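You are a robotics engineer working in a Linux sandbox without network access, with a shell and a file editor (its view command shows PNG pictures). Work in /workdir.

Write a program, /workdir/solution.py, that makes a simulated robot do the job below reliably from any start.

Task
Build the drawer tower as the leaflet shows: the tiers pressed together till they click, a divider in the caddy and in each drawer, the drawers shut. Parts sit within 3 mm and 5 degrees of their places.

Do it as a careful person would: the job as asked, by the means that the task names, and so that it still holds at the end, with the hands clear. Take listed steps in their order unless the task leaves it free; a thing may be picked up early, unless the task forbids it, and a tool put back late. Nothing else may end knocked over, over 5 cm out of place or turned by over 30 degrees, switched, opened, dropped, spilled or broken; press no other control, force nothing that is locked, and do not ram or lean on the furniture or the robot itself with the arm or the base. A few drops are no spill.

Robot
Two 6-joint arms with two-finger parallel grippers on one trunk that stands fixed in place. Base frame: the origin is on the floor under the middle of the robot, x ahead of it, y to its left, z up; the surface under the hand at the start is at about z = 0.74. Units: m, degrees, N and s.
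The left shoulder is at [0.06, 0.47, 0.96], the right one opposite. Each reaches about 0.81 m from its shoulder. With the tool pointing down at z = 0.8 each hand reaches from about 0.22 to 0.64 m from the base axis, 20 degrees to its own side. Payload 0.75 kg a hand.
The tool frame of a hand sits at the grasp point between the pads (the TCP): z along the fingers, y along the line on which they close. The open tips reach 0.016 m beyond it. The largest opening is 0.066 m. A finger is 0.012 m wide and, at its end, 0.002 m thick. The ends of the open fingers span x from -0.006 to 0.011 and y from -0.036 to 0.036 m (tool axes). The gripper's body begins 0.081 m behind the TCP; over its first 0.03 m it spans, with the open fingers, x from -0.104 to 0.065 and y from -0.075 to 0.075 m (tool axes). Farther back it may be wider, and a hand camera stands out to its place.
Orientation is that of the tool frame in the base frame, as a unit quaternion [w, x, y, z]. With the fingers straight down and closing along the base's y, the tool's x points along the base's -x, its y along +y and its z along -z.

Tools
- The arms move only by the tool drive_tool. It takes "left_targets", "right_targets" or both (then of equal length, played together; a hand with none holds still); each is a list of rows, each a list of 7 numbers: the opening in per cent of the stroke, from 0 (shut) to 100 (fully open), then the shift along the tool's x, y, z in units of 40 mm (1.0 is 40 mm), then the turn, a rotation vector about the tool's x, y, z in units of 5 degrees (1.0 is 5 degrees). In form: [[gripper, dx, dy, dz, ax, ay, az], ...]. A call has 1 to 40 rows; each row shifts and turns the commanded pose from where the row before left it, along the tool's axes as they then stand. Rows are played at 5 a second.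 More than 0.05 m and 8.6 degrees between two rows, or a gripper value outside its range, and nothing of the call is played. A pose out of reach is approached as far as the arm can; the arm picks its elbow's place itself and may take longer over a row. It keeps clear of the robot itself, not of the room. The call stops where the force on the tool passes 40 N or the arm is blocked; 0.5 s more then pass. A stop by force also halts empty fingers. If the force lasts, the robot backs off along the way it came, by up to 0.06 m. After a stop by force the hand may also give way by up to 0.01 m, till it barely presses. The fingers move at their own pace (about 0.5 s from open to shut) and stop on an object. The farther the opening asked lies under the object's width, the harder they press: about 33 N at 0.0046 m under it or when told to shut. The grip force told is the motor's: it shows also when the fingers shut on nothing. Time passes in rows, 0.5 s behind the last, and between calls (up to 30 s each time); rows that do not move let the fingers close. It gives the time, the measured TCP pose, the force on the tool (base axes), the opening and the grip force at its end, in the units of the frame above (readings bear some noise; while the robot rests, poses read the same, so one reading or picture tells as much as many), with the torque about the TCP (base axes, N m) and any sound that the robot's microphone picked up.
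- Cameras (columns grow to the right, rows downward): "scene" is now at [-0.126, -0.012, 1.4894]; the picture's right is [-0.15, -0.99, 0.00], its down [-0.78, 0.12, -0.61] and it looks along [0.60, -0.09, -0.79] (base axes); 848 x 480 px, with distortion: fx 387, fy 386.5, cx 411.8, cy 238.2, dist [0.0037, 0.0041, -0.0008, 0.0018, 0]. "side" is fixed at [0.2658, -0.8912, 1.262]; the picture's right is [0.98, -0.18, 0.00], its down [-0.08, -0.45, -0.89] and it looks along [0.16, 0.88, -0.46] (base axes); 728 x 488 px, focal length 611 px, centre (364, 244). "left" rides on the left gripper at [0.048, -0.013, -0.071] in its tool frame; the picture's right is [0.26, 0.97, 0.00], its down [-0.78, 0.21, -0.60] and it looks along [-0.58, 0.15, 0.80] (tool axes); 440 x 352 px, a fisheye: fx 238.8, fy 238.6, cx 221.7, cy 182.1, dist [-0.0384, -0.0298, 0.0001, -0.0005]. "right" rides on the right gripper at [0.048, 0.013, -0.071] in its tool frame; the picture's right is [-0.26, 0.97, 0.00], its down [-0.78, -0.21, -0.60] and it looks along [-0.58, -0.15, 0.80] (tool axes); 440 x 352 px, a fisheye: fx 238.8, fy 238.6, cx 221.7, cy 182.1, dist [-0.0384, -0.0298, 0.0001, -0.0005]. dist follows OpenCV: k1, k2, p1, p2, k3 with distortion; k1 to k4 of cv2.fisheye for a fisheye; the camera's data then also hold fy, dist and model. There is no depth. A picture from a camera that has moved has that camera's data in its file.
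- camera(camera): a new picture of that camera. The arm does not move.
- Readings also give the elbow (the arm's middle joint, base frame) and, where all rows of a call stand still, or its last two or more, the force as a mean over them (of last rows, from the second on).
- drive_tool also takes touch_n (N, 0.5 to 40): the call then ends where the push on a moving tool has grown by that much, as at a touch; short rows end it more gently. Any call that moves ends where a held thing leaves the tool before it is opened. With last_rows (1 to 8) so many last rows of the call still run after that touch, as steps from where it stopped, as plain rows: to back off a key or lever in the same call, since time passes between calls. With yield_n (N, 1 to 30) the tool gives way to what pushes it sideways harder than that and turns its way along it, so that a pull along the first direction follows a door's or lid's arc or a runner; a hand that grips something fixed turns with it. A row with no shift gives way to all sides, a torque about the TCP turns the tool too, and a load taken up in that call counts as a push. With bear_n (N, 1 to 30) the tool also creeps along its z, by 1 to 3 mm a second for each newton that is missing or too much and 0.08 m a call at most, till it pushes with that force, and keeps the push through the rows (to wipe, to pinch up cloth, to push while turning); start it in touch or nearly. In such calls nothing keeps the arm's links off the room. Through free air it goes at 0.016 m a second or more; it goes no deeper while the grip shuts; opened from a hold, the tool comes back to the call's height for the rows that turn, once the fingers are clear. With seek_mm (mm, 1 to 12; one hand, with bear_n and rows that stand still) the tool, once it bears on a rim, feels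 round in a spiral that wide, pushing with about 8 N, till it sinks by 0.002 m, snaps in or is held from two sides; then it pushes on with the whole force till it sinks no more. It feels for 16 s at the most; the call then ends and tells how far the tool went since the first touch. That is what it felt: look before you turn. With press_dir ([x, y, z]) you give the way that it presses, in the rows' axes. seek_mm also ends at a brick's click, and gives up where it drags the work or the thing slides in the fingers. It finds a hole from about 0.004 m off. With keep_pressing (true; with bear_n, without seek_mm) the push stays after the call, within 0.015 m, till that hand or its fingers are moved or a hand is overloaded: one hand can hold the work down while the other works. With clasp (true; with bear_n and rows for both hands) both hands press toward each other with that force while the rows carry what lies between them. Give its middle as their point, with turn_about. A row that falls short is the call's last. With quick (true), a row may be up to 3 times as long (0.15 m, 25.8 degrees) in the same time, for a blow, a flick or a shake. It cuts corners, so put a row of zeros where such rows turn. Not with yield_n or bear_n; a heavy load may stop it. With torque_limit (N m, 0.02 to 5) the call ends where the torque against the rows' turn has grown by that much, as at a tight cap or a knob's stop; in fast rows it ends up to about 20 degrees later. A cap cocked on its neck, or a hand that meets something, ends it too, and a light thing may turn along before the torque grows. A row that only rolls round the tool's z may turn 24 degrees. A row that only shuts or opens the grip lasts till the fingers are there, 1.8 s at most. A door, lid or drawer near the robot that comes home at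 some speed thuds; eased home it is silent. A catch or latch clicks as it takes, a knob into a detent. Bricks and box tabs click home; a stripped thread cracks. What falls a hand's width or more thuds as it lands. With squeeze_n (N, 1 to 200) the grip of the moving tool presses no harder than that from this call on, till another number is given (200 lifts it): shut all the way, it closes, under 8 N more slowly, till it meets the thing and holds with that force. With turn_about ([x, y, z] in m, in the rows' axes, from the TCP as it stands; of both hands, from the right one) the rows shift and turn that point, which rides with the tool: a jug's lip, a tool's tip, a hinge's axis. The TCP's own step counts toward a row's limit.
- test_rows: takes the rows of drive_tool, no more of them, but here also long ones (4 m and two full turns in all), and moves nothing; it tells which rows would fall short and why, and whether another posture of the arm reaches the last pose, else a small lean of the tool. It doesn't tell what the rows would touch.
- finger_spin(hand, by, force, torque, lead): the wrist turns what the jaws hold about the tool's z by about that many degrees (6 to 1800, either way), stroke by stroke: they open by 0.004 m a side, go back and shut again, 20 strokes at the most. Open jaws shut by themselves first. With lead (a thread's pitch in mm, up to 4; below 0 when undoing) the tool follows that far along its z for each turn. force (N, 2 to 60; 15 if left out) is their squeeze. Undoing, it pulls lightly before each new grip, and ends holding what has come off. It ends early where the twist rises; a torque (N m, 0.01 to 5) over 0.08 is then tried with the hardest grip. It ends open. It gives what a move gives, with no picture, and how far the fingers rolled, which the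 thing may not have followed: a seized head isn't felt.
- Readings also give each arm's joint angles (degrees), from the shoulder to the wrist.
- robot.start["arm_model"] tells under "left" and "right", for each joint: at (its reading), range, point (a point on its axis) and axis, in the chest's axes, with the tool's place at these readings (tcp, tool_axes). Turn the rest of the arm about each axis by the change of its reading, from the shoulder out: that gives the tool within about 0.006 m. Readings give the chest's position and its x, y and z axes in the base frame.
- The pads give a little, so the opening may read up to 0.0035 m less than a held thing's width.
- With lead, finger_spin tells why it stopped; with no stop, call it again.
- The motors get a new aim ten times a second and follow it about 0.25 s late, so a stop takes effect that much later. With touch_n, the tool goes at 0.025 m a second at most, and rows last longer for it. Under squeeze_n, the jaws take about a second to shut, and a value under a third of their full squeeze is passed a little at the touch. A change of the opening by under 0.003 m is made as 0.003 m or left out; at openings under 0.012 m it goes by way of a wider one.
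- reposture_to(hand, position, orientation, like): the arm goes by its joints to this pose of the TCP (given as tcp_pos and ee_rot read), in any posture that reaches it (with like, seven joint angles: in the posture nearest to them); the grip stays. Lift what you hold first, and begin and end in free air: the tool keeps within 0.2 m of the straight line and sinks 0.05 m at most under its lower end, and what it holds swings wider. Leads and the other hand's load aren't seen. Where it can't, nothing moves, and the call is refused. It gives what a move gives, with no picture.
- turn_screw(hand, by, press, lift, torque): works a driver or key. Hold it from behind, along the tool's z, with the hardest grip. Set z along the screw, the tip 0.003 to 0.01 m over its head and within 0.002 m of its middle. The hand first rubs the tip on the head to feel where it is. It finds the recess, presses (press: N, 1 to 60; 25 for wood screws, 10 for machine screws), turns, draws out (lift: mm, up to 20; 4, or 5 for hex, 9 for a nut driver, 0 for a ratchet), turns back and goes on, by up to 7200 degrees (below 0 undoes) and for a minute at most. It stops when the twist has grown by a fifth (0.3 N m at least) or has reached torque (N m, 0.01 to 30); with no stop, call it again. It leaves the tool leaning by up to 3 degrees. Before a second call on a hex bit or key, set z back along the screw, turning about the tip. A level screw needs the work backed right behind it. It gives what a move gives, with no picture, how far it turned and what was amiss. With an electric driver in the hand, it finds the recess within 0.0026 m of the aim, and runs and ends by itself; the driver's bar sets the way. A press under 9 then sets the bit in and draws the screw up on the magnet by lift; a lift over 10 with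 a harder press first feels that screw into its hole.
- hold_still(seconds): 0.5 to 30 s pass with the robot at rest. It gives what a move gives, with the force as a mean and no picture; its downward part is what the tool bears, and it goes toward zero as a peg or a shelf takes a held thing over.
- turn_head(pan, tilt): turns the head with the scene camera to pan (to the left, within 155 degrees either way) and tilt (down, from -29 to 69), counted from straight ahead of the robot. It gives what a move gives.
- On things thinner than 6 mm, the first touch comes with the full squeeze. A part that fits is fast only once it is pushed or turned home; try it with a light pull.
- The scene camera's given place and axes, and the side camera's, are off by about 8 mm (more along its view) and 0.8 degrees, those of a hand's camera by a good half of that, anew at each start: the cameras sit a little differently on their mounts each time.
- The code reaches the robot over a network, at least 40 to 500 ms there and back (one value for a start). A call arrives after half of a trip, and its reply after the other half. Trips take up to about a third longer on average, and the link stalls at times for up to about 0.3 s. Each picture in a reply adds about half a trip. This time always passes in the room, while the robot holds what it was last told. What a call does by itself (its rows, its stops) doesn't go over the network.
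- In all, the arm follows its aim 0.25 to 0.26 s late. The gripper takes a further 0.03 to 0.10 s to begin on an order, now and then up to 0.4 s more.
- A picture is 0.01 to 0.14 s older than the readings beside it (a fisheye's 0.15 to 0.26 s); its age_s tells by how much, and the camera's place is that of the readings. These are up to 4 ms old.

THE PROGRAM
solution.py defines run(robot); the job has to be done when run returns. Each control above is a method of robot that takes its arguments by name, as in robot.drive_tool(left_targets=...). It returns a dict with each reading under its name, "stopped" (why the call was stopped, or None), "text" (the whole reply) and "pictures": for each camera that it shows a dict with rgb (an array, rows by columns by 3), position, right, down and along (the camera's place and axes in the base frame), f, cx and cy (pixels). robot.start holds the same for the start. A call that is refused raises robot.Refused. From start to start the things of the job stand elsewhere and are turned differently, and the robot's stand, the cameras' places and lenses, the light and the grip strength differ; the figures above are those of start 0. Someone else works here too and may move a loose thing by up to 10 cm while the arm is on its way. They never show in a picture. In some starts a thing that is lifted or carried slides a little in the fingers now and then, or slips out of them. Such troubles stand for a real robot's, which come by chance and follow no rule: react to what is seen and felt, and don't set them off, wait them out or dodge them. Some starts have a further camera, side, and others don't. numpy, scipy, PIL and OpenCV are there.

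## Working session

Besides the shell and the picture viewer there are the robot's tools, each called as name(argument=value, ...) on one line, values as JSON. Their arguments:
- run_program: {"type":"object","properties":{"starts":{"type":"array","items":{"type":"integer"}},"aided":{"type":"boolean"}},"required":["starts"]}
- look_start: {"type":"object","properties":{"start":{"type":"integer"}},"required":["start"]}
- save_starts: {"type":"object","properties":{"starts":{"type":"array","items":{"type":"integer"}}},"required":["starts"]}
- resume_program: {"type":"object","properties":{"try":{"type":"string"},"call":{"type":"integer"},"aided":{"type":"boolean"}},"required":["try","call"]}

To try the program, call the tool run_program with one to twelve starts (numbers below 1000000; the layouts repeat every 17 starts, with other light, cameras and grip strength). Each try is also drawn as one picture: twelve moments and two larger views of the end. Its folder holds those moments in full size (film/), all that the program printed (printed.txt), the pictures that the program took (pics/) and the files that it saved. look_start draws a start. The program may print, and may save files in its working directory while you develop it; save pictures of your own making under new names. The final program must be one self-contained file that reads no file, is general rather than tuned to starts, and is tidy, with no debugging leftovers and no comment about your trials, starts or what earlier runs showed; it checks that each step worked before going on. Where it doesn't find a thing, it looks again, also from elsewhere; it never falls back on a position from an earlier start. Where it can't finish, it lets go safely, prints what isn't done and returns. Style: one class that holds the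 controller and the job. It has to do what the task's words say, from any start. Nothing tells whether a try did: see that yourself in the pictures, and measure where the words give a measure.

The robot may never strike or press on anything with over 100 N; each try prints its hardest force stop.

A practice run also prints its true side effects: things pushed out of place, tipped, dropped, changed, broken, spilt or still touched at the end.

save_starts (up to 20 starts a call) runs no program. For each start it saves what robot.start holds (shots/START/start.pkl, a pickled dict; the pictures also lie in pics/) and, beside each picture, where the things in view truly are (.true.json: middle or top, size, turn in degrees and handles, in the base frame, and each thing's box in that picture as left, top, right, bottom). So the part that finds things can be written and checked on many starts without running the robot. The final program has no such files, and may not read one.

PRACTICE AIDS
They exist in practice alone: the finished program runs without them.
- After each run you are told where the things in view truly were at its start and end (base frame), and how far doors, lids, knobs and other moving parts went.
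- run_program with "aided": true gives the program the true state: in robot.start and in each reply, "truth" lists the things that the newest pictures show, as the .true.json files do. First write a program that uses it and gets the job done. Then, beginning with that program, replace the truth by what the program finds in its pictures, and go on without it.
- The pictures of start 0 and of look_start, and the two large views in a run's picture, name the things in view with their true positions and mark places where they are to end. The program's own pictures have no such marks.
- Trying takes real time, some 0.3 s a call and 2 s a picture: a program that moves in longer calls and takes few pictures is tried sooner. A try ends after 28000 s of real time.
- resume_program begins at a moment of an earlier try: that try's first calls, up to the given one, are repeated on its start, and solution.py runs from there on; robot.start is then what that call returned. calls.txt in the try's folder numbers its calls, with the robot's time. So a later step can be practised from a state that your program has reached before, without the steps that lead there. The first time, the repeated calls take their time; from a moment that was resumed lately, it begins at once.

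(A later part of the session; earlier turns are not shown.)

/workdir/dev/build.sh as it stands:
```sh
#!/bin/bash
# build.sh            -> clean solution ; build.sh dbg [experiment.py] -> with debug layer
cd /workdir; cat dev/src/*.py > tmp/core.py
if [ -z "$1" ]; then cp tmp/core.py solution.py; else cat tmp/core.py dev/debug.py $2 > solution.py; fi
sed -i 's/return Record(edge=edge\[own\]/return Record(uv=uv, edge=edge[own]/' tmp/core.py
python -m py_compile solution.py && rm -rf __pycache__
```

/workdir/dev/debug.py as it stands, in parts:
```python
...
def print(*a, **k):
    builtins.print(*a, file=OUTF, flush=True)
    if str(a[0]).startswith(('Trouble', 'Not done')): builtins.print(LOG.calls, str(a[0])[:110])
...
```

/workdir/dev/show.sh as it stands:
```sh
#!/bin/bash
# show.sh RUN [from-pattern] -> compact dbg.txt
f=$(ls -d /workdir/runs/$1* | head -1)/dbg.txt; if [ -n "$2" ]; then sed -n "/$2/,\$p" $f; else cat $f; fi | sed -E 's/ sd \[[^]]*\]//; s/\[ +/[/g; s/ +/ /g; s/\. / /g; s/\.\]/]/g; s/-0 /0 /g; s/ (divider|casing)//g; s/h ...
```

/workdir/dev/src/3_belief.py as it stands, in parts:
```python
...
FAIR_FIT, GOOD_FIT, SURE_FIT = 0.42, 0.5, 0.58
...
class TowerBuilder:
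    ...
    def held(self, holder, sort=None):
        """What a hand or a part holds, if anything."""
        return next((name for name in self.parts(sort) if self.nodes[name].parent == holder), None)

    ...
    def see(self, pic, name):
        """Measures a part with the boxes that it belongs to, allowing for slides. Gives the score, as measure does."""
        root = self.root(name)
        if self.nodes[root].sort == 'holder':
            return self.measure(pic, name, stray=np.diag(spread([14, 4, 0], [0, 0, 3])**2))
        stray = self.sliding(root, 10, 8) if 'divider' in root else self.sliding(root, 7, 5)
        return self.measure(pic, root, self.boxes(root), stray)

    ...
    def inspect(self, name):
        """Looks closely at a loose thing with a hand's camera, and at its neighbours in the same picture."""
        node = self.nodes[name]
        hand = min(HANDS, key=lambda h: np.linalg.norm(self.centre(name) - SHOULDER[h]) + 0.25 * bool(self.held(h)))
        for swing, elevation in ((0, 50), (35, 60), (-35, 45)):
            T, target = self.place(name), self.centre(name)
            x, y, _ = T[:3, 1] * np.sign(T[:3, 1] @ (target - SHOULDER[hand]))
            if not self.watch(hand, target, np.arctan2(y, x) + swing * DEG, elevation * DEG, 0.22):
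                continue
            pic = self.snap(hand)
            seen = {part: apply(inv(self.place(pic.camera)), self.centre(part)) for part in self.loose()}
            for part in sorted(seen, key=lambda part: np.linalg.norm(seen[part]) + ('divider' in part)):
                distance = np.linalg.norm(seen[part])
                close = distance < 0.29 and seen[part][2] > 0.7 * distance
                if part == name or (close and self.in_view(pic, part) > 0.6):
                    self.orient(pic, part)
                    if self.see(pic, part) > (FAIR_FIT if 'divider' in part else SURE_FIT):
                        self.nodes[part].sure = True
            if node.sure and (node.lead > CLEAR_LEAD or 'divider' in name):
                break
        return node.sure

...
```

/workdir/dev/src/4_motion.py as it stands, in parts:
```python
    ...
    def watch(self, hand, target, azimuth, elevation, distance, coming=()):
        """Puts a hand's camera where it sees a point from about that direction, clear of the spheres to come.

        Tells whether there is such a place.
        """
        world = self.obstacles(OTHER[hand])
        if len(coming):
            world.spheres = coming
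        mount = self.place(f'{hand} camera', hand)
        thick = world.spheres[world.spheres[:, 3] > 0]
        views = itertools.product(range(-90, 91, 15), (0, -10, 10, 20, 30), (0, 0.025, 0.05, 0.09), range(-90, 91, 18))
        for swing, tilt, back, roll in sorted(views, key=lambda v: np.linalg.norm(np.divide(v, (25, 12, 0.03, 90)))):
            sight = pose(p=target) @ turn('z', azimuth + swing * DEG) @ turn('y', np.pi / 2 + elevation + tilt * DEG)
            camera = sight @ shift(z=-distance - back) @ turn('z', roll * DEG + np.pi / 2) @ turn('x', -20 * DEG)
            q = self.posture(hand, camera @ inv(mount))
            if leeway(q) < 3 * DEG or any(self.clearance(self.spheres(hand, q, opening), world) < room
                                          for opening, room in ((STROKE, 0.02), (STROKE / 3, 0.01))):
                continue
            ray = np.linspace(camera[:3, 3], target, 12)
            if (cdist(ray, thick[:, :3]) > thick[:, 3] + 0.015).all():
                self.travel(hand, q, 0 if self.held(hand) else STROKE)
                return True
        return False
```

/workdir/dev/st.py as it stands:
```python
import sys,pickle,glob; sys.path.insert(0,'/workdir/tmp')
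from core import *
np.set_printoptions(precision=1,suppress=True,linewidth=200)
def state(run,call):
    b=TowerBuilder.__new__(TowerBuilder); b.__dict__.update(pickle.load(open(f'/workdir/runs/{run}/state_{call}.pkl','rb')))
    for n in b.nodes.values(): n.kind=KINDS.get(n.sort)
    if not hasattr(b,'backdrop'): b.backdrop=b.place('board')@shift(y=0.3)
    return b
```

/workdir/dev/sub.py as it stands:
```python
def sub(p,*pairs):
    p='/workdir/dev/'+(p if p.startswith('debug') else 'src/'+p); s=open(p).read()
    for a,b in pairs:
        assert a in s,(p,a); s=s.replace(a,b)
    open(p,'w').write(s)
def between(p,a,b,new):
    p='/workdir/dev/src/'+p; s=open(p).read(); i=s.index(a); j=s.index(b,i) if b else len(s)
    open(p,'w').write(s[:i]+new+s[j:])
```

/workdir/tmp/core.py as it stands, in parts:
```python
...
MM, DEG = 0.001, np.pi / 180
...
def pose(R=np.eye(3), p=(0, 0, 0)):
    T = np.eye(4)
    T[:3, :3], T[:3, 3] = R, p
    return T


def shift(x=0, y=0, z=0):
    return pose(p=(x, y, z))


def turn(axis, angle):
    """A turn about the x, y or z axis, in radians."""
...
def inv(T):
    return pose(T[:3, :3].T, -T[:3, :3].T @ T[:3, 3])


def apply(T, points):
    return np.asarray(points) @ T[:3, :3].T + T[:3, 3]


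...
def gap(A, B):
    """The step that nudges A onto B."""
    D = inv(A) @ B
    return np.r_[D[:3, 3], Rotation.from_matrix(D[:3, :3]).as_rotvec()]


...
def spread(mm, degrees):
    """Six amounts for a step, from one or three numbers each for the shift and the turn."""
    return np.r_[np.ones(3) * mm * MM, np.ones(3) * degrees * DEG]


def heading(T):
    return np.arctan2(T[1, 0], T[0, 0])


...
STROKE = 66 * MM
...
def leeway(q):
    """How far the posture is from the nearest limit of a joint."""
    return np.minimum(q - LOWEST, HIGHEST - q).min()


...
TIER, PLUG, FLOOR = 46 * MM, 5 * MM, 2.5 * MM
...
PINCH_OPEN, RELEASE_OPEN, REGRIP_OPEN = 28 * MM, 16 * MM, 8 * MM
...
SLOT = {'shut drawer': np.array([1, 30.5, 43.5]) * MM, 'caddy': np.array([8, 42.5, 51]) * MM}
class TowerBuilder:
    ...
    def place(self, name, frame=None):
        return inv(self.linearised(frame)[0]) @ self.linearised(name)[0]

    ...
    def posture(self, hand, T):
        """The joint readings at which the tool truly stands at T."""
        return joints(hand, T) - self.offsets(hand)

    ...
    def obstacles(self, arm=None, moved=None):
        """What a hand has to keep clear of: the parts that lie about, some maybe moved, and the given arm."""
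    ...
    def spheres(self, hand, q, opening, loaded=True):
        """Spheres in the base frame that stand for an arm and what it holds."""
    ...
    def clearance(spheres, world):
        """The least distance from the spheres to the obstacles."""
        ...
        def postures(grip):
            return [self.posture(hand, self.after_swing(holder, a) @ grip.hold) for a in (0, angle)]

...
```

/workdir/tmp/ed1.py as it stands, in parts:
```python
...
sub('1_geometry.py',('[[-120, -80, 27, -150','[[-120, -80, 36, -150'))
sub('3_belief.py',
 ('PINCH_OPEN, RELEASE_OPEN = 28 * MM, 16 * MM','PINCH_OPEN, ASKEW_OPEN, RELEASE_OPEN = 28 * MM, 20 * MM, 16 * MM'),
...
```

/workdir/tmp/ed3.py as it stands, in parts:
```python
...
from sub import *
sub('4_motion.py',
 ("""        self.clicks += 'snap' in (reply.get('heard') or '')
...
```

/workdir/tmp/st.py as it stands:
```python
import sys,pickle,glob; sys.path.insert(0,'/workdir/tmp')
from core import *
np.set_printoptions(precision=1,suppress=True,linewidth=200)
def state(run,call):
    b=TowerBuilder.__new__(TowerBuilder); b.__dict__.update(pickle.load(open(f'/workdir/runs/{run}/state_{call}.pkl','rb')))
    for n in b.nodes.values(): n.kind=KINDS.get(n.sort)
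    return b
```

run_program(starts=[180,182,190,187,188,189,191,192,193,194,195,196], aided=true)

```text
start 180: the program ran to its end; ended at 1529 s after 695 calls; force stops 0; side effects: none; picture: runs/054_start180/film.png
truly, at the start (base frame, m): small cream drawer middle [0.392, 0.094, 0.773], turned -146.0 degrees; low purple divider middle [0.535, 0.18, 0.767], turned -90.0 degrees; small cream drawer middle [0.441, 0.34, 0.773], turned -45.0 degrees; low purple divider middle [0.583, 0.18, 0.767], turned -90.0 degrees; small cream drawer middle [0.601, 0.415, 0.769], turned 93.0 degrees; low purple divider middle [0.631, 0.18, 0.767], turned -90.0 degrees; tall yellow divider middle [0.585, -0.13, 0.776], turned -90.0 degrees; pink casing middle [0.402, -0.366, 0.775], turned -111.0 degrees; teal casing middle [0.394, -0.091, 0.778], turned 71.0 degrees; white brush caddy middle [0.603, -0.358, 0.785], turned 15.0 degrees; grey work board middle [0.495, 0.025, 0.752], turned -90.0 degrees; white casing middle [0.54, 0.025, 0.778], turned -90.0 degrees
truly, at the end (base frame, m): small cream drawer middle [0.392, -0.021, 0.781], turned 180.0 degrees; low purple divider middle [0.393, -0.034, 0.778], turned 0.0 degrees; small cream drawer middle [0.391, -0.021, 0.827], turned 180.0 degrees; low purple divider middle [0.392, -0.035, 0.825], turned 0.0 degrees; small cream drawer middle [0.392, -0.021, 0.873], turned 180.0 degrees; low purple divider middle [0.392, -0.034, 0.871], turned 0.0 degrees; tall yellow divider middle [0.393, -0.042, 0.922], turned -180.0 degrees; pink casing middle [0.392, -0.034, 0.825], turned 180.0 degrees; teal casing middle [0.392, -0.034, 0.871], turned 180.0 degrees; white brush caddy middle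 [0.392, -0.034, 0.925], turned -180.0 degrees
62 Trouble: the drawer 1 is not where it should be.

start 182: the program ran to its end; ended at 1343 s after 696 calls; force stops 0; side effects: none; picture: runs/054_start182/film.png
truly, at the start (base frame, m): small cream drawer middle [0.404, 0.088, 0.773], turned 56.0 degrees; low purple divider middle [0.558, 0.138, 0.767], turned -97.0 degrees; small cream drawer middle [0.439, 0.363, 0.773], turned -150.0 degrees; low purple divider middle [0.606, 0.132, 0.767], turned -97.0 degrees; small cream drawer middle [0.623, 0.354, 0.772], turned 149.0 degrees; low purple divider middle [0.654, 0.126, 0.767], turned -97.0 degrees; tall yellow divider middle [0.569, -0.176, 0.776], turned -97.0 degrees; pink casing middle [0.34, -0.379, 0.776], turned 20.0 degrees; teal casing middle [0.473, -0.217, 0.778], turned -178.0 degrees; white brush caddy middle [0.636, -0.334, 0.785], turned 106.0 degrees; grey work board middle [0.499, -0.011, 0.752], turned -97.0 degrees; white casing middle [0.544, -0.016, 0.778], turned -97.0 degrees
truly, at the end (base frame, m): small cream drawer middle [0.41, -0.019, 0.781], turned 178.0 degrees; low purple divider middle [0.41, -0.032, 0.778], turned -2.0 degrees; small cream drawer middle [0.409, -0.019, 0.827], turned 178.0 degrees; low purple divider middle [0.408, -0.032, 0.825], turned -2.0 degrees; small cream drawer middle [0.409, -0.018, 0.873], turned 178.0 degrees; low purple divider middle [0.408, -0.03, 0.871], turned -2.0 degrees; tall yellow divider middle [0.408, -0.039, 0.922], turned 178.0 degrees; pink casing middle [0.409, -0.031, 0.825], turned 178.0 degrees; teal casing middle [0.409, -0.031, 0.871], turned 178.0 degrees; white brush caddy middle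 [0.409, -0.031, 0.925], turned 178.0 degrees

start 190: the program ran to its end; ended at 1300 s after 631 calls; force stops 0; side effects: none; picture: runs/054_start190/film.png
truly, at the start (base frame, m): small cream drawer middle [0.343, 0.215, 0.773], turned -84.0 degrees; low purple divider middle [0.467, 0.212, 0.767], turned -87.0 degrees; small cream drawer middle [0.293, 0.39, 0.773], turned 173.0 degrees; low purple divider middle [0.514, 0.215, 0.767], turned -87.0 degrees; small cream drawer middle [0.487, 0.414, 0.773], turned -14.0 degrees; low purple divider middle [0.562, 0.217, 0.767], turned -87.0 degrees; tall yellow divider middle [0.533, -0.095, 0.776], turned -87.0 degrees; pink casing middle [0.345, -0.244, 0.778], turned 99.0 degrees; teal casing middle [0.325, 0.047, 0.778], turned 161.0 degrees; white brush caddy middle [0.632, -0.264, 0.784], turned -169.0 degrees; grey work board middle [0.435, 0.055, 0.752], turned -87.0 degrees; white casing middle [0.48, 0.058, 0.778], turned -87.0 degrees
truly, at the end (base frame, m): small cream drawer middle [0.347, -0.017, 0.781], turned 179.0 degrees; low purple divider middle [0.348, -0.03, 0.778], turned -1.0 degrees; small cream drawer middle [0.347, -0.017, 0.827], turned 178.0 degrees; low purple divider middle [0.348, -0.03, 0.825], turned -2.0 degrees; small cream drawer middle [0.347, -0.017, 0.873], turned 178.0 degrees; low purple divider middle [0.346, -0.03, 0.871], turned -2.0 degrees; tall yellow divider middle [0.347, -0.038, 0.922], turned 179.0 degrees; pink casing middle [0.347, -0.03, 0.825], turned 178.0 degrees; teal casing middle [0.347, -0.03, 0.871], turned 178.0 degrees; white brush caddy middle [0.347, -0.03, 0.925], turned 178.0 degrees
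82 Trouble: the drawer 2 is not where it should be.

start 187: the program ran to its end; ended at 1325 s after 719 calls; force stops 0; side effects: none; picture: runs/054_start187/film.png
truly, at the start (base frame, m): small cream drawer middle [0.388, 0.112, 0.773], turned 83.0 degrees; low purple divider middle [0.501, 0.124, 0.767], turned -102.0 degrees; small cream drawer middle [0.435, 0.315, 0.773], turned 81.0 degrees; low purple divider middle [0.548, 0.114, 0.767], turned -102.0 degrees; small cream drawer middle [0.578, 0.276, 0.773], turned 172.0 degrees; low purple divider middle [0.595, 0.104, 0.767], turned -102.0 degrees; tall yellow divider middle [0.486, -0.19, 0.776], turned -102.0 degrees; pink casing middle [0.319, -0.362, 0.778], turned -40.0 degrees; teal casing middle [0.36, -0.165, 0.778], turned 60.0 degrees; white brush caddy middle [0.483, -0.411, 0.786], turned -19.0 degrees; white casing middle [0.474, -0.029, 0.778], turned -102.0 degrees; grey work board middle [0.43, -0.02, 0.752], turned -102.0 degrees; drawer tower leaflet middle [0.785, -0.062, 0.873], turned -108.0 degrees
truly, at the end (base frame, m): small cream drawer middle [0.329, -0.017, 0.781], turned 180.0 degrees; low purple divider middle [0.329, -0.031, 0.778], turned 0.0 degrees; small cream drawer middle [0.328, -0.017, 0.827], turned 179.0 degrees; low purple divider middle [0.328, -0.031, 0.825], turned -1.0 degrees; small cream drawer middle [0.328, -0.017, 0.873], turned 179.0 degrees; low purple divider middle [0.327, -0.031, 0.871], turned -1.0 degrees; tall yellow divider middle [0.328, -0.038, 0.922], turned 179.0 degrees; pink casing middle [0.328, -0.03, 0.825], turned 179.0 degrees; teal casing middle [0.328, -0.03, 0.871], turned 179.0 degrees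; white brush caddy middle [0.328, -0.03, 0.925], turned 179.0 degrees
168 Trouble: the pink casing is not where it should be.

start 188: the program ran to its end; ended at 1215 s after 682 calls; force stops 0; side effects: none; picture: runs/054_start188/film.png
truly, at the start (base frame, m): small cream drawer middle [0.367, 0.158, 0.773], turned 152.0 degrees; low purple divider middle [0.518, 0.12, 0.767], turned -100.0 degrees; small cream drawer middle [0.428, 0.347, 0.773], turned 65.0 degrees; low purple divider middle [0.565, 0.111, 0.767], turned -100.0 degrees; small cream drawer middle [0.593, 0.277, 0.773], turned 61.0 degrees; low purple divider middle [0.612, 0.103, 0.767], turned -100.0 degrees; tall yellow divider middle [0.512, -0.194, 0.776], turned -100.0 degrees; pink casing middle [0.318, -0.393, 0.776], turned -155.0 degrees; teal casing middle [0.338, -0.044, 0.778], turned -107.0 degrees; white brush caddy middle [0.513, -0.393, 0.786], turned 35.0 degrees; grey work board middle [0.451, -0.026, 0.752], turned -100.0 degrees; white casing middle [0.495, -0.034, 0.778], turned -100.0 degrees
truly, at the end (base frame, m): small cream drawer middle [0.358, -0.002, 0.781], turned 178.0 degrees; low purple divider middle [0.358, -0.015, 0.778], turned -2.0 degrees; small cream drawer middle [0.357, -0.002, 0.827], turned 178.0 degrees; low purple divider middle [0.357, -0.016, 0.825], turned -2.0 degrees; small cream drawer middle [0.356, -0.002, 0.873], turned 178.0 degrees; low purple divider middle [0.356, -0.016, 0.871], turned -2.0 degrees; tall yellow divider middle [0.356, -0.023, 0.922], turned 178.0 degrees; pink casing middle [0.357, -0.015, 0.825], turned 178.0 degrees; teal casing middle [0.357, -0.015, 0.871], turned 178.0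 degrees; white brush caddy middle [0.357, -0.015, 0.925], turned 178.0 degrees

start 189: the program ran to its end; ended at 1335 s after 734 calls; force stops 0; side effects: none; picture: runs/054_start189/film.png
truly, at the start (base frame, m): small cream drawer middle [0.378, 0.095, 0.773], turned -124.0 degrees; low purple divider middle [0.536, 0.103, 0.767], turned -104.0 degrees; small cream drawer middle [0.465, 0.338, 0.773], turned 25.0 degrees; low purple divider middle [0.582, 0.092, 0.767], turned -104.0 degrees; small cream drawer middle [0.613, 0.228, 0.773], turned -102.0 degrees; low purple divider middle [0.629, 0.08, 0.767], turned -104.0 degrees; tall yellow divider middle [0.51, -0.21, 0.776], turned -104.0 degrees; pink casing middle [0.286, -0.363, 0.778], turned -122.0 degrees; teal casing middle [0.326, -0.151, 0.778], turned 170.0 degrees; white brush caddy middle [0.5, -0.425, 0.786], turned -144.0 degrees; grey work board middle [0.46, -0.038, 0.752], turned -104.0 degrees; white casing middle [0.504, -0.049, 0.778], turned -104.0 degrees
truly, at the end (base frame, m): small cream drawer middle [0.371, -0.031, 0.781], turned 169.0 degrees; low purple divider middle [0.369, -0.045, 0.778], turned -11.0 degrees; small cream drawer middle [0.371, -0.031, 0.873], turned 168.0 degrees; low purple divider middle [0.368, -0.044, 0.825], turned -12.0 degrees; small cream drawer middle [0.371, -0.031, 0.827], turned 168.0 degrees; low purple divider middle [0.369, -0.044, 0.871], turned -12.0 degrees; tall yellow divider middle [0.366, -0.051, 0.922], turned 168.0 degrees; pink casing middle [0.368, -0.044, 0.825], turned 168.0 degrees; teal casing middle [0.368, -0.044, 0.871], turned 168.0 degrees; white brush caddy middle [0.368,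 -0.044, 0.925], turned 168.0 degrees
433 Trouble: the teal casing sits on the rim of the pink casing.

start 191: the program ran to its end; ended at 1383 s after 701 calls; force stops 0; side effects: none; picture: runs/054_start191/film.png
truly, at the start (base frame, m): small cream drawer middle [0.431, 0.183, 0.773], turned -89.0 degrees; low purple divider middle [0.553, 0.169, 0.767], turned -92.0 degrees; small cream drawer middle [0.426, 0.362, 0.773], turned 139.0 degrees; low purple divider middle [0.601, 0.167, 0.767], turned -92.0 degrees; small cream drawer middle [0.591, 0.404, 0.77], turned -169.0 degrees; low purple divider middle [0.649, 0.165, 0.767], turned -92.0 degrees; tall yellow divider middle [0.59, -0.143, 0.776], turned -92.0 degrees; pink casing middle [0.383, -0.272, 0.778], turned -178.0 degrees; teal casing middle [0.405, -0.03, 0.778], turned -69.0 degrees; white brush caddy middle [0.582, -0.323, 0.786], turned -144.0 degrees; grey work board middle [0.507, 0.016, 0.752], turned -92.0 degrees; white casing middle [0.552, 0.014, 0.778], turned -92.0 degrees
truly, at the end (base frame, m): small cream drawer middle [0.416, -0.02, 0.781], turned 179.0 degrees; low purple divider middle [0.416, -0.033, 0.778], turned -1.0 degrees; small cream drawer middle [0.416, -0.02, 0.827], turned 179.0 degrees; low purple divider middle [0.416, -0.034, 0.825], turned -1.0 degrees; small cream drawer middle [0.416, -0.02, 0.873], turned 179.0 degrees; low purple divider middle [0.416, -0.033, 0.871], turned -1.0 degrees; tall yellow divider middle [0.416, -0.041, 0.922], turned 179.0 degrees; pink casing middle [0.416, -0.033, 0.825], turned 179.0 degrees; teal casing middle [0.416, -0.033, 0.871], turned 179.0 degrees; white brush caddy middle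 [0.416, -0.033, 0.925], turned 179.0 degrees

start 192: the program ran to its end; ended at 1204 s after 658 calls; force stops 0; side effects: none; picture: runs/054_start192/film.png
truly, at the start (base frame, m): small cream drawer middle [0.374, 0.13, 0.773], turned -12.0 degrees; low purple divider middle [0.511, 0.231, 0.767], turned -98.0 degrees; small cream drawer middle [0.394, 0.407, 0.773], turned 129.0 degrees; low purple divider middle [0.559, 0.225, 0.767], turned -98.0 degrees; small cream drawer middle [0.574, 0.363, 0.773], turned -96.0 degrees; low purple divider middle [0.607, 0.218, 0.767], turned -98.0 degrees; tall yellow divider middle [0.52, -0.083, 0.776], turned -98.0 degrees; pink casing middle [0.313, -0.205, 0.778], turned 89.0 degrees; teal casing middle [0.33, -0.046, 0.778], turned -42.0 degrees; white brush caddy middle [0.533, -0.283, 0.786], turned -161.0 degrees; grey work board middle [0.452, 0.082, 0.752], turned -98.0 degrees; white casing middle [0.496, 0.076, 0.778], turned -98.0 degrees
truly, at the end (base frame, m): small cream drawer middle [0.349, -0.021, 0.781], turned 179.0 degrees; low purple divider middle [0.349, -0.035, 0.778], turned -1.0 degrees; small cream drawer middle [0.349, -0.021, 0.827], turned 179.0 degrees; low purple divider middle [0.349, -0.034, 0.825], turned -1.0 degrees; small cream drawer middle [0.349, -0.021, 0.873], turned 179.0 degrees; low purple divider middle [0.348, -0.035, 0.871], turned -1.0 degrees; tall yellow divider middle [0.349, -0.042, 0.922], turned 179.0 degrees; pink casing middle [0.35, -0.034, 0.825], turned 179.0 degrees; teal casing middle [0.35, -0.034, 0.871], turned 179.0 degrees; white brush caddy middle [0.35, -0.034, 0.925], turned 179.0 degrees
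595 Trouble: the left camera finds no place to look from.

start 193: the program ran to its end; ended at 1216 s after 702 calls; force stops 0; side effects: none; picture: runs/054_start193/film.png
truly, at the start (base frame, m): small cream drawer middle [0.389, 0.204, 0.773], turned -90.0 degrees; low purple divider middle [0.512, 0.188, 0.767], turned -93.0 degrees; small cream drawer middle [0.371, 0.428, 0.771], turned -122.0 degrees; low purple divider middle [0.56, 0.185, 0.767], turned -93.0 degrees; small cream drawer middle [0.555, 0.34, 0.773], turned 29.0 degrees; low purple divider middle [0.608, 0.182, 0.767], turned -93.0 degrees; tall yellow divider middle [0.544, -0.125, 0.776], turned -93.0 degrees; pink casing middle [0.472, -0.352, 0.776], turned 15.0 degrees; teal casing middle [0.37, -0.103, 0.778], turned 4.0 degrees; white brush caddy middle [0.632, -0.316, 0.783], turned 138.0 degrees; grey work board middle [0.463, 0.035, 0.752], turned -93.0 degrees; white casing middle [0.508, 0.033, 0.778], turned -93.0 degrees
truly, at the end (base frame, m): small cream drawer middle [0.347, -0.015, 0.781], turned -177.0 degrees; low purple divider middle [0.348, -0.028, 0.778], turned 3.0 degrees; small cream drawer middle [0.346, -0.015, 0.873], turned -178.0 degrees; low purple divider middle [0.347, -0.028, 0.825], turned 2.0 degrees; small cream drawer middle [0.347, -0.015, 0.827], turned -178.0 degrees; low purple divider middle [0.347, -0.028, 0.871], turned 2.0 degrees; tall yellow divider middle [0.348, -0.035, 0.922], turned -177.0 degrees; pink casing middle [0.347, -0.027, 0.825], turned -178.0 degrees; teal casing middle [0.347, -0.027, 0.871], turned -178.0 degrees; white brush caddy middle [0.347, -0.027, 0.925], turned -178.0 degrees

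start 194: the program ran to its end; ended at 1333 s after 683 calls; force stops 0; side effects: none; picture: runs/054_start194/film.png
truly, at the start (base frame, m): small cream drawer middle [0.344, 0.114, 0.773], turned -52.0 degrees; low purple divider middle [0.487, 0.178, 0.767], turned -89.0 degrees; small cream drawer middle [0.316, 0.382, 0.773], turned 15.0 degrees; low purple divider middle [0.535, 0.179, 0.767], turned -89.0 degrees; small cream drawer middle [0.518, 0.413, 0.77], turned -84.0 degrees; low purple divider middle [0.583, 0.18, 0.767], turned -89.0 degrees; tall yellow divider middle [0.543, -0.131, 0.776], turned -89.0 degrees; pink casing middle [0.399, -0.285, 0.778], turned -152.0 degrees; teal casing middle [0.415, -0.125, 0.778], turned 152.0 degrees; white brush caddy middle [0.591, -0.342, 0.786], turned 63.0 degrees; grey work board middle [0.45, 0.022, 0.752], turned -89.0 degrees; white casing middle [0.495, 0.023, 0.778], turned -89.0 degrees; towel middle [0.787, 0.479, 0.766], its own corners [[0.794, 0.386, 0.743], [0.849, 0.475, 0.743], [0.838, 0.592, 0.743], [0.735, 0.401, 0.773]], 20% lying open
truly, at the end (base frame, m): small cream drawer middle [0.356, -0.041, 0.781], turned -169.0 degrees; low purple divider middle [0.358, -0.054, 0.778], turned 11.0 degrees; small cream drawer middle [0.356, -0.041, 0.827], turned -169.0 degrees; low purple divider middle [0.359, -0.054, 0.825], turned 11.0 degrees; small cream drawer middle [0.356, -0.041, 0.873], turned -169.0 degrees; low purple divider middle [0.359, -0.053, 0.871], turned 11.0 degrees; tall yellow divider middle [0.361, -0.061, 0.922], turned -169.0 degrees; pink casing middle [0.359, -0.053, 0.825], turned -169.0 degrees; teal casing middle [0.359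, -0.053, 0.871], turned -169.0 degrees; white brush caddy middle [0.359, -0.053, 0.925], turned -169.0 degrees
391 Trouble: the teal casing is not where it should be.

start 195: the program ran to its end; ended at 1360 s after 661 calls; force stops 0; side effects: none; picture: runs/054_start195/film.png
truly, at the start (base frame, m): small cream drawer middle [0.394, 0.185, 0.773], turned -129.0 degrees; low purple divider middle [0.514, 0.198, 0.767], turned -87.0 degrees; small cream drawer middle [0.402, 0.386, 0.773], turned -177.0 degrees; low purple divider middle [0.562, 0.2, 0.767], turned -87.0 degrees; small cream drawer middle [0.589, 0.341, 0.773], turned 105.0 degrees; low purple divider middle [0.61, 0.203, 0.767], turned -87.0 degrees; tall yellow divider middle [0.578, -0.109, 0.776], turned -87.0 degrees; pink casing middle [0.485, -0.273, 0.778], turned -110.0 degrees; teal casing middle [0.393, -0.054, 0.778], turned 92.0 degrees; white brush caddy middle [0.617, -0.286, 0.786], turned -176.0 degrees; grey work board middle [0.481, 0.042, 0.752], turned -87.0 degrees; white casing middle [0.526, 0.044, 0.778], turned -87.0 degrees
truly, at the end (base frame, m): small cream drawer middle [0.39, -0.003, 0.781], turned 178.0 degrees; low purple divider middle [0.389, -0.016, 0.778], turned -2.0 degrees; small cream drawer middle [0.391, -0.003, 0.827], turned 178.0 degrees; low purple divider middle [0.39, -0.016, 0.825], turned -2.0 degrees; small cream drawer middle [0.39, -0.003, 0.873], turned 178.0 degrees; low purple divider middle [0.389, -0.017, 0.871], turned -2.0 degrees; tall yellow divider middle [0.391, -0.024, 0.922], turned 178.0 degrees; pink casing middle [0.39, -0.016, 0.825], turned 178.0 degrees; teal casing middle [0.39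, -0.016, 0.871], turned 178.0 degrees; white brush caddy middle [0.39, -0.016, 0.925], turned 178.0 degrees
366 Trouble: the teal casing is not where it should be.

start 196: the program ran to its end; ended at 1515 s after 659 calls; force stops 0; side effects: none; picture: runs/054_start196/film.png
truly, at the start (base frame, m): small cream drawer middle [0.451, 0.153, 0.773], turned 12.0 degrees; low purple divider middle [0.525, 0.178, 0.767], turned -89.0 degrees; small cream drawer middle [0.384, 0.406, 0.771], turned 117.0 degrees; low purple divider middle [0.573, 0.178, 0.767], turned -89.0 degrees; small cream drawer middle [0.568, 0.318, 0.773], turned -87.0 degrees; low purple divider middle [0.621, 0.179, 0.767], turned -89.0 degrees; tall yellow divider middle [0.58, -0.132, 0.776], turned -89.0 degrees; pink casing middle [0.483, -0.364, 0.776], turned -162.0 degrees; teal casing middle [0.417, -0.119, 0.778], turned -97.0 degrees; white brush caddy middle [0.659, -0.316, 0.786], turned 81.0 degrees; grey work board middle [0.488, 0.022, 0.752], turned -89.0 degrees; white casing middle [0.533, 0.023, 0.778], turned -89.0 degrees
truly, at the end (base frame, m): small cream drawer middle [0.397, 0.012, 0.781], turned 168.0 degrees; low purple divider middle [0.395, -0.002, 0.778], turned -12.0 degrees; small cream drawer middle [0.396, 0.012, 0.873], turned 168.0 degrees; low purple divider middle [0.395, -0.002, 0.825], turned -12.0 degrees; small cream drawer middle [0.397, 0.012, 0.827], turned 168.0 degrees; low purple divider middle [0.393, -0.001, 0.871], turned -12.0 degrees; tall yellow divider middle [0.393, -0.008, 0.922], turned 168.0 degrees; pink casing middle [0.394, -0.001, 0.825], turned 168.0 degrees; teal casing middle [0.394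, -0.001, 0.871], turned 168.0 degrees; white brush caddy middle [0.394, -0.001, 0.925], turned 168.0 degrees
```

```bash
cd /workdir; cp -r dev/src dev/src_054; W=150 dev/show.sh 054_start192 "add_divider \['caddy" | head -24; for r in 180 190 187 194 195; do grep -B2 -A12 "^Trouble" runs/054_start$r/dbg.txt | grep -v "scene\|lead" | sed 's/ sd \[[^]]*\]//; s/ casing//g; s/ s0 \[[^]]*\]//' | tr -s ' ' | cut -c1-110 | head -9; echo; done
```

```text
== add_divider ['caddy']: call 580 t 1042.4
 c582 p135 f312 scene white: ok 0.69/95 s0 [0.7 1.3 -0.1 0 0.1 -0.3] 
- c582 fit_divider ['caddy']
- c582 pick ['yellow']
 c584 p136 f313 right yellow: ok 0.76/28 s0 [-0.8 0.2 -1.3 0 0.1 -0.3] T [-0.5 -7.3 -1.4] -1.1 0.2/0
 c586 p137 f314 right yellow: ok 0.77/36 s0 [0.7 0.1 -1.2 0.2 0.1 0.1] T [0 -6.5 -1.4] -1.1 0.0/0
Trouble: the left camera finds no place to look from.
== get_clear: call 595 t 1076.0
 c596 p138 f315 right yellow: ok 0.85/33 s0 [-0.5 -0.2 0.5 -0.1 0.1 0 ] T [-1.3 -7.3 -2.8] -0.5 7.0/7
- c597 find ['white']
- c597 inspect ['white']
 c599 p140 f316 left white: ok 0.61/264 0.60/263 s0 [1 1.1 0.5 0.2 -0.4 0.8] T [0.2 -5.6 -0.2] -0.2 0.0/0
- c599 fit_divider ['caddy']
 c602 p141 f318 left white: ok 0.76/178 s0 [2 1.2 -0.3 -0.1 -0.1 0.1] T [0.3 -5.7 -0.2] -0.1 0.1/0
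 c604 p142 f319 left white: ok 0.76/168 s0 [1.9 -0.5 0 0 -0.3 -0.1] T [0.2 -5.7 -0.2] -0.2 0.0/0
 c604 p142 f320 left yellow: ok 0.86/25 s0 [-1.2 -0.7 2.5 -0.3 0 0.1] T [-0.3 -6.7 0.1] -0.7 1.9/2
 c605 p143 f321 right white: ok 0.68/122 s0 [3.3 -0.6 1.3 -0.3 -0.8 -0.1] T [-0.2 -5.5 -0.3] -0.1 0.2/0
 c605 p143 f322 right yellow: ok 0.85/31 s0 [0.1 0 -0.2 -0.1 -0.4 0 ] T [0.3 -6 0.1] -0.6 2.3/2
> c605 rel [-1.9 9.5 59.8 2.2 0.4 0.5] off [0 0.5 1.3]
- c605 align ['yellow', 'caddy']
 c607 p144 f323 left white: ok 0.75/169 s0 [0 0 0.1 0 0 0 ] T [-0.2 -5.5 -0.2] -0.1 0.2/0
 c607 p144 f324 left yellow: ok 0.83/23 s0 [-0.3 0.1 -0.6 0 0.4 0.1] T [-0.2 -5.2 0.6] -0.2 2.7/2
 c608 p145 f325 right white: ok 0.66/129 s0 [-0.1 -0.3 0.5 -0.1 0 0.1] T [-0.2 -5.5 -0.2] -0.1 0.2/0
 c608 p145 f326 right yellow: ok 0.85/31 s0 [0 0 -0.1 0 -0.2 0 ] T [-0.4 -5.1 0.2] -0.3 2.8/2
 c60 p22 f94 left drawer 1: ok 0.76/93 T [-4. -0.1 -0.5] 0.3 0.1/0
 c62 p23 f95 left drawer 1: NO 0.19/108 0.20/102 T [-14. -55.1 -0.5] 1.3 0.1/0
Trouble: the drawer 1 is not where it should be.
== get_clear: call 62 t 184.9
- c64 find ['white']
- c64 inspect ['white']
 c66 p25 f102 left white: ok 0.78/120 T [-4.3 1.3 0.3] 0.4 0.0/0
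 c66 p25 f103 left purple divider 2: ok 0.77/14 T [-4.5 2.9 0.3] 0.3 0.6/0
- c66 find ['drawer 1']

- c80 pick ['drawer 2']
 c82 p25 f97 left drawer 2: NO 0.12/79 0.33/101 T [17.3 64.4 0.6] 2.3 0.1/0
Trouble: the drawer 2 is not where it should be.
== get_clear: call 82 t 217.6
- c84 find ['white']
- c84 inspect ['white']
 c86 p27 f104 right white: ok 0.82/125 T [3.7 3.8 0.2] 0.2 0.1/0
- c86 find ['drawer 2']
- c86 inspect ['drawer 2']

 c166 p53 f165 right pink: ok 0.85/117 T [ 7.3 0.7 -0.4] 0.3 0.4/0
 c168 p54 f166 right pink: NO 0.24/141 0.23/166 T [ 37.3 -68.3 -0.4] 0.3 0.4/0
Trouble: the pink is not where it should be.
== get_clear: call 168 t 355.9
- c170 find ['white']
- c170 inspect ['white']
 c172 p56 f172 right white: ok 0.86/93 T [ 4.8 3.9 -1.6] 0.3 0.1/0
- c172 find ['pink']
- c172 inspect ['pink']

 c389 p102 f267 right teal: ok 0.83/116 T [-1.1 2.2 -1.4] -0.2 0.1/0
 c391 p103 f268 right teal: NO 0.18/162 0.25/154 T [32.9 56.2 -1.4] -0.2 0.1/0
Trouble: the teal is not where it should be.
== get_clear: call 391 t 752.3
- c393 find ['white']
- c393 inspect ['white']
 c395 p105 f272 right white: ok 0.61/169 0.61/169 T [-1.2 1.4 -0.4] -0.5 0.2/0
- c395 find ['teal']
- c395 inspect ['teal']

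 c364 p89 f235 right teal: ok 0.86/112 T [-4.8 -1.6 -1.3] -0.0 0.0/0
 c366 p90 f236 right teal: NO 0.23/138 0.23/152 T [-31.8 47.4 -1.3] -0.0 0.0/0
Trouble: the teal is not where it should be.
== get_clear: call 366 t 760.5
- c368 find ['white']
- c368 inspect ['white']
 c370 p92 f240 right white: ok 0.72/164 T [-4.6 -3.2 0.1] -1.1 0.1/0
- c370 find ['teal']
- c370 inspect ['teal']
```

```bash
cd /workdir && grep -h -A1 "inspect \['white" runs/0{46,48,52,53,54}*/dbg.txt | grep "white casing: " | awk '{print $7}' | cut -d/ -f1 | sort | uniq -c | head -12 | tr '\n' ' ' | tr -s ' '; echo; grep -c "no place to look" runs/0{46,48,49,52,53,54}*/printed.txt | grep -v ":0"; cat > tmp/w.py <<'E'
import sys; sys.path.insert(0,'/workdir/dev')
from st import *
import collections
b=state('054_start192',595); name='yellow divider'; box='caddy'; hand='right'
y, ribs_top, rim = SLOT['caddy']
print(gap(pose(),b.place(hand,name))/spread(1,1))
for flip in (0,np.pi):
    poses=[shift(0,y,z)@turn('z',flip) for z in (rim+18*MM,ribs_top+5*MM,FLOOR)]
    T=b.place(box); postures=[b.posture(hand,T@l@b.place(hand,name)) for l in poses]
    print(np.degrees(postures[0]),np.degrees(leeway(postures[0])))
    world=b.obstacles(hand); world.spheres=np.vstack([b.spheres(hand,q,RELEASE_OPEN) for q in postures])
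    mount=b.place('left camera','left'); thick=world.spheres[world.spheres[:,3]>0]; target=apply(T,(0,y,ribs_top)); C=collections.Counter(); ok=[]
    for swing,tilt,back,roll in itertools.product(range(-90,91,15),(-30,-20,-10,0,10,20,30),(0,.025,.05,.09,.14),range(-90,91,18)):
        sight=pose(p=target)@turn('z',heading(T)+(90+swing)*DEG)@turn('y',np.pi/2+(50+tilt)*DEG)
        camera=sight@shift(z=-.165-back)@turn('z',roll*DEG+np.pi/2)@turn('x',-20*DEG)
        q=b.posture('left',camera@inv(mount))
        if leeway(q)<3*DEG: C['lim']+=1; continue
        if any(b.clearance(b.spheres('left',q,o),world)<r for o,r in ((STROKE,.02),(STROKE/3,.01))): C['clear']+=1; continue
        if not (cdist(np.linspace(camera[:3,3],target,12),thick[:,:3])>thick[:,3]+.015).all(): C['ray']+=1; continue
        ok.append((tilt,back))
    print(C,sorted(collections.Counter(ok).items()))
E
python tmp/w.py
```

```text
 39 ok 
runs/054_start192/printed.txt:1
[  2.6   0.   39.2  -0.  169.6   0. ]
[  52.5   41.9   36.4   13.8  106.7 -122.7] 0.43842303323655757
Counter({'lim': 2759, 'clear': 1829, 'ray': 19}) [((-30, 0.05), 18), ((-30, 0.09), 81), ((-30, 0.14), 83), ((-20, 0.09), 45), ((-20, 0.14), 83), ((-10, 0.09), 4), ((-10, 0.14), 71), ((0, 0.14), 13)]
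[58.7 30.1 57.3 -3.9 86.3 61.4] 21.314358258880464
Counter({'lim': 2759, 'clear': 1851, 'ray': 63}) [((-30, 0.025), 1), ((-30, 0.05), 8), ((-30, 0.09), 79), ((-30, 0.14), 83), ((-20, 0.09), 48), ((-20, 0.14), 72), ((-10, 0.14), 39), ((0, 0.14), 2)]
```

```bash
cd /workdir && grep -h -A1 "inspect \['white" runs/0{46,48,52,53,54}*/dbg.txt | grep "white casing: " | awk '{print $8}' | sort | head -12 | tr '\n' ' '; cat > tmp/e.py <<'E'
import sys; sys.path.insert(0,'/workdir/dev')
from sub import *
sub('4_motion.py',
('''        views = itertools.product(range(-90, 91, 15), (0, -10, 10, 20, 30), (0, 0.025, 0.05, 0.09), range(-90, 91, 18))
''','''        views = itertools.product(range(-90, 91, 15), (0, -10, 10, 20, 30), (0, 0.025, 0.05, 0.09, 0.13),
                                  range(-90, 91, 18))
'''))
E
python tmp/e.py; python - <<'E'
import glob,re,collections
C=collections.Counter()
for f in glob.glob('/workdir/runs/0[45]*/printed.txt'):
    if f.split('/')[3][:3] in ('049','052','053','054'):
        for l in open(f):
            if 'Trouble' in l: C[re.sub(r'\d+|white |pink |teal |purple |yellow ','',l.strip())[:70].strip()]+=1
for k,v in C.most_common(): print(v,k)
E
```

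```text
0.51/129 0.54/93 0.56/250 0.59/205 0.60/202 0.60/202 0.60/274 0.61/169 0.61/201 0.61/264 0.62/189 0.62/201 11 Trouble: the drawer  is not where it should be.
10 Trouble: the casing sits on the rim of the casing.
9 Trouble: the left arm stopped: stopped in row  (left hand): the force
6 Trouble: the casing has slipped out of the fingers.
6 Trouble: the casing is not where it should be.
4 Trouble: there is no way to bring the casing to a free place.
3 Trouble: the divider  has slid in the fingers.
2 Trouble: the caddy sits on the rim of the casing.
1 Trouble: the casing does not click.
1 Trouble: the drawer  sticks in the casing.
1 Trouble: the drawer  does not go into the casing.
1 Trouble: the fingers have missed the casing.
1 Trouble: the left camera finds no place to look from.
1 Trouble: the drawer  has slipped out of the fingers.
1 Trouble: the drawer  has slid in the fingers.
```

```bash
cd /workdir && cat > tmp/e.py <<'E'
import sys; sys.path.insert(0,'/workdir/dev')
from sub import *
sub('3_belief.py',
('''                    if self.see(pic, part) > (FAIR_FIT if 'divider' in part else SURE_FIT):
''','''                    enough = FAIR_FIT if 'divider' in part else GOOD_FIT if self.held(part) else SURE_FIT
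                    if self.see(pic, part) > enough:
'''))
E
python tmp/e.py; dev/build.sh && python dev/lint.py; dev/build.sh dbg
```

```text
(no output)
```

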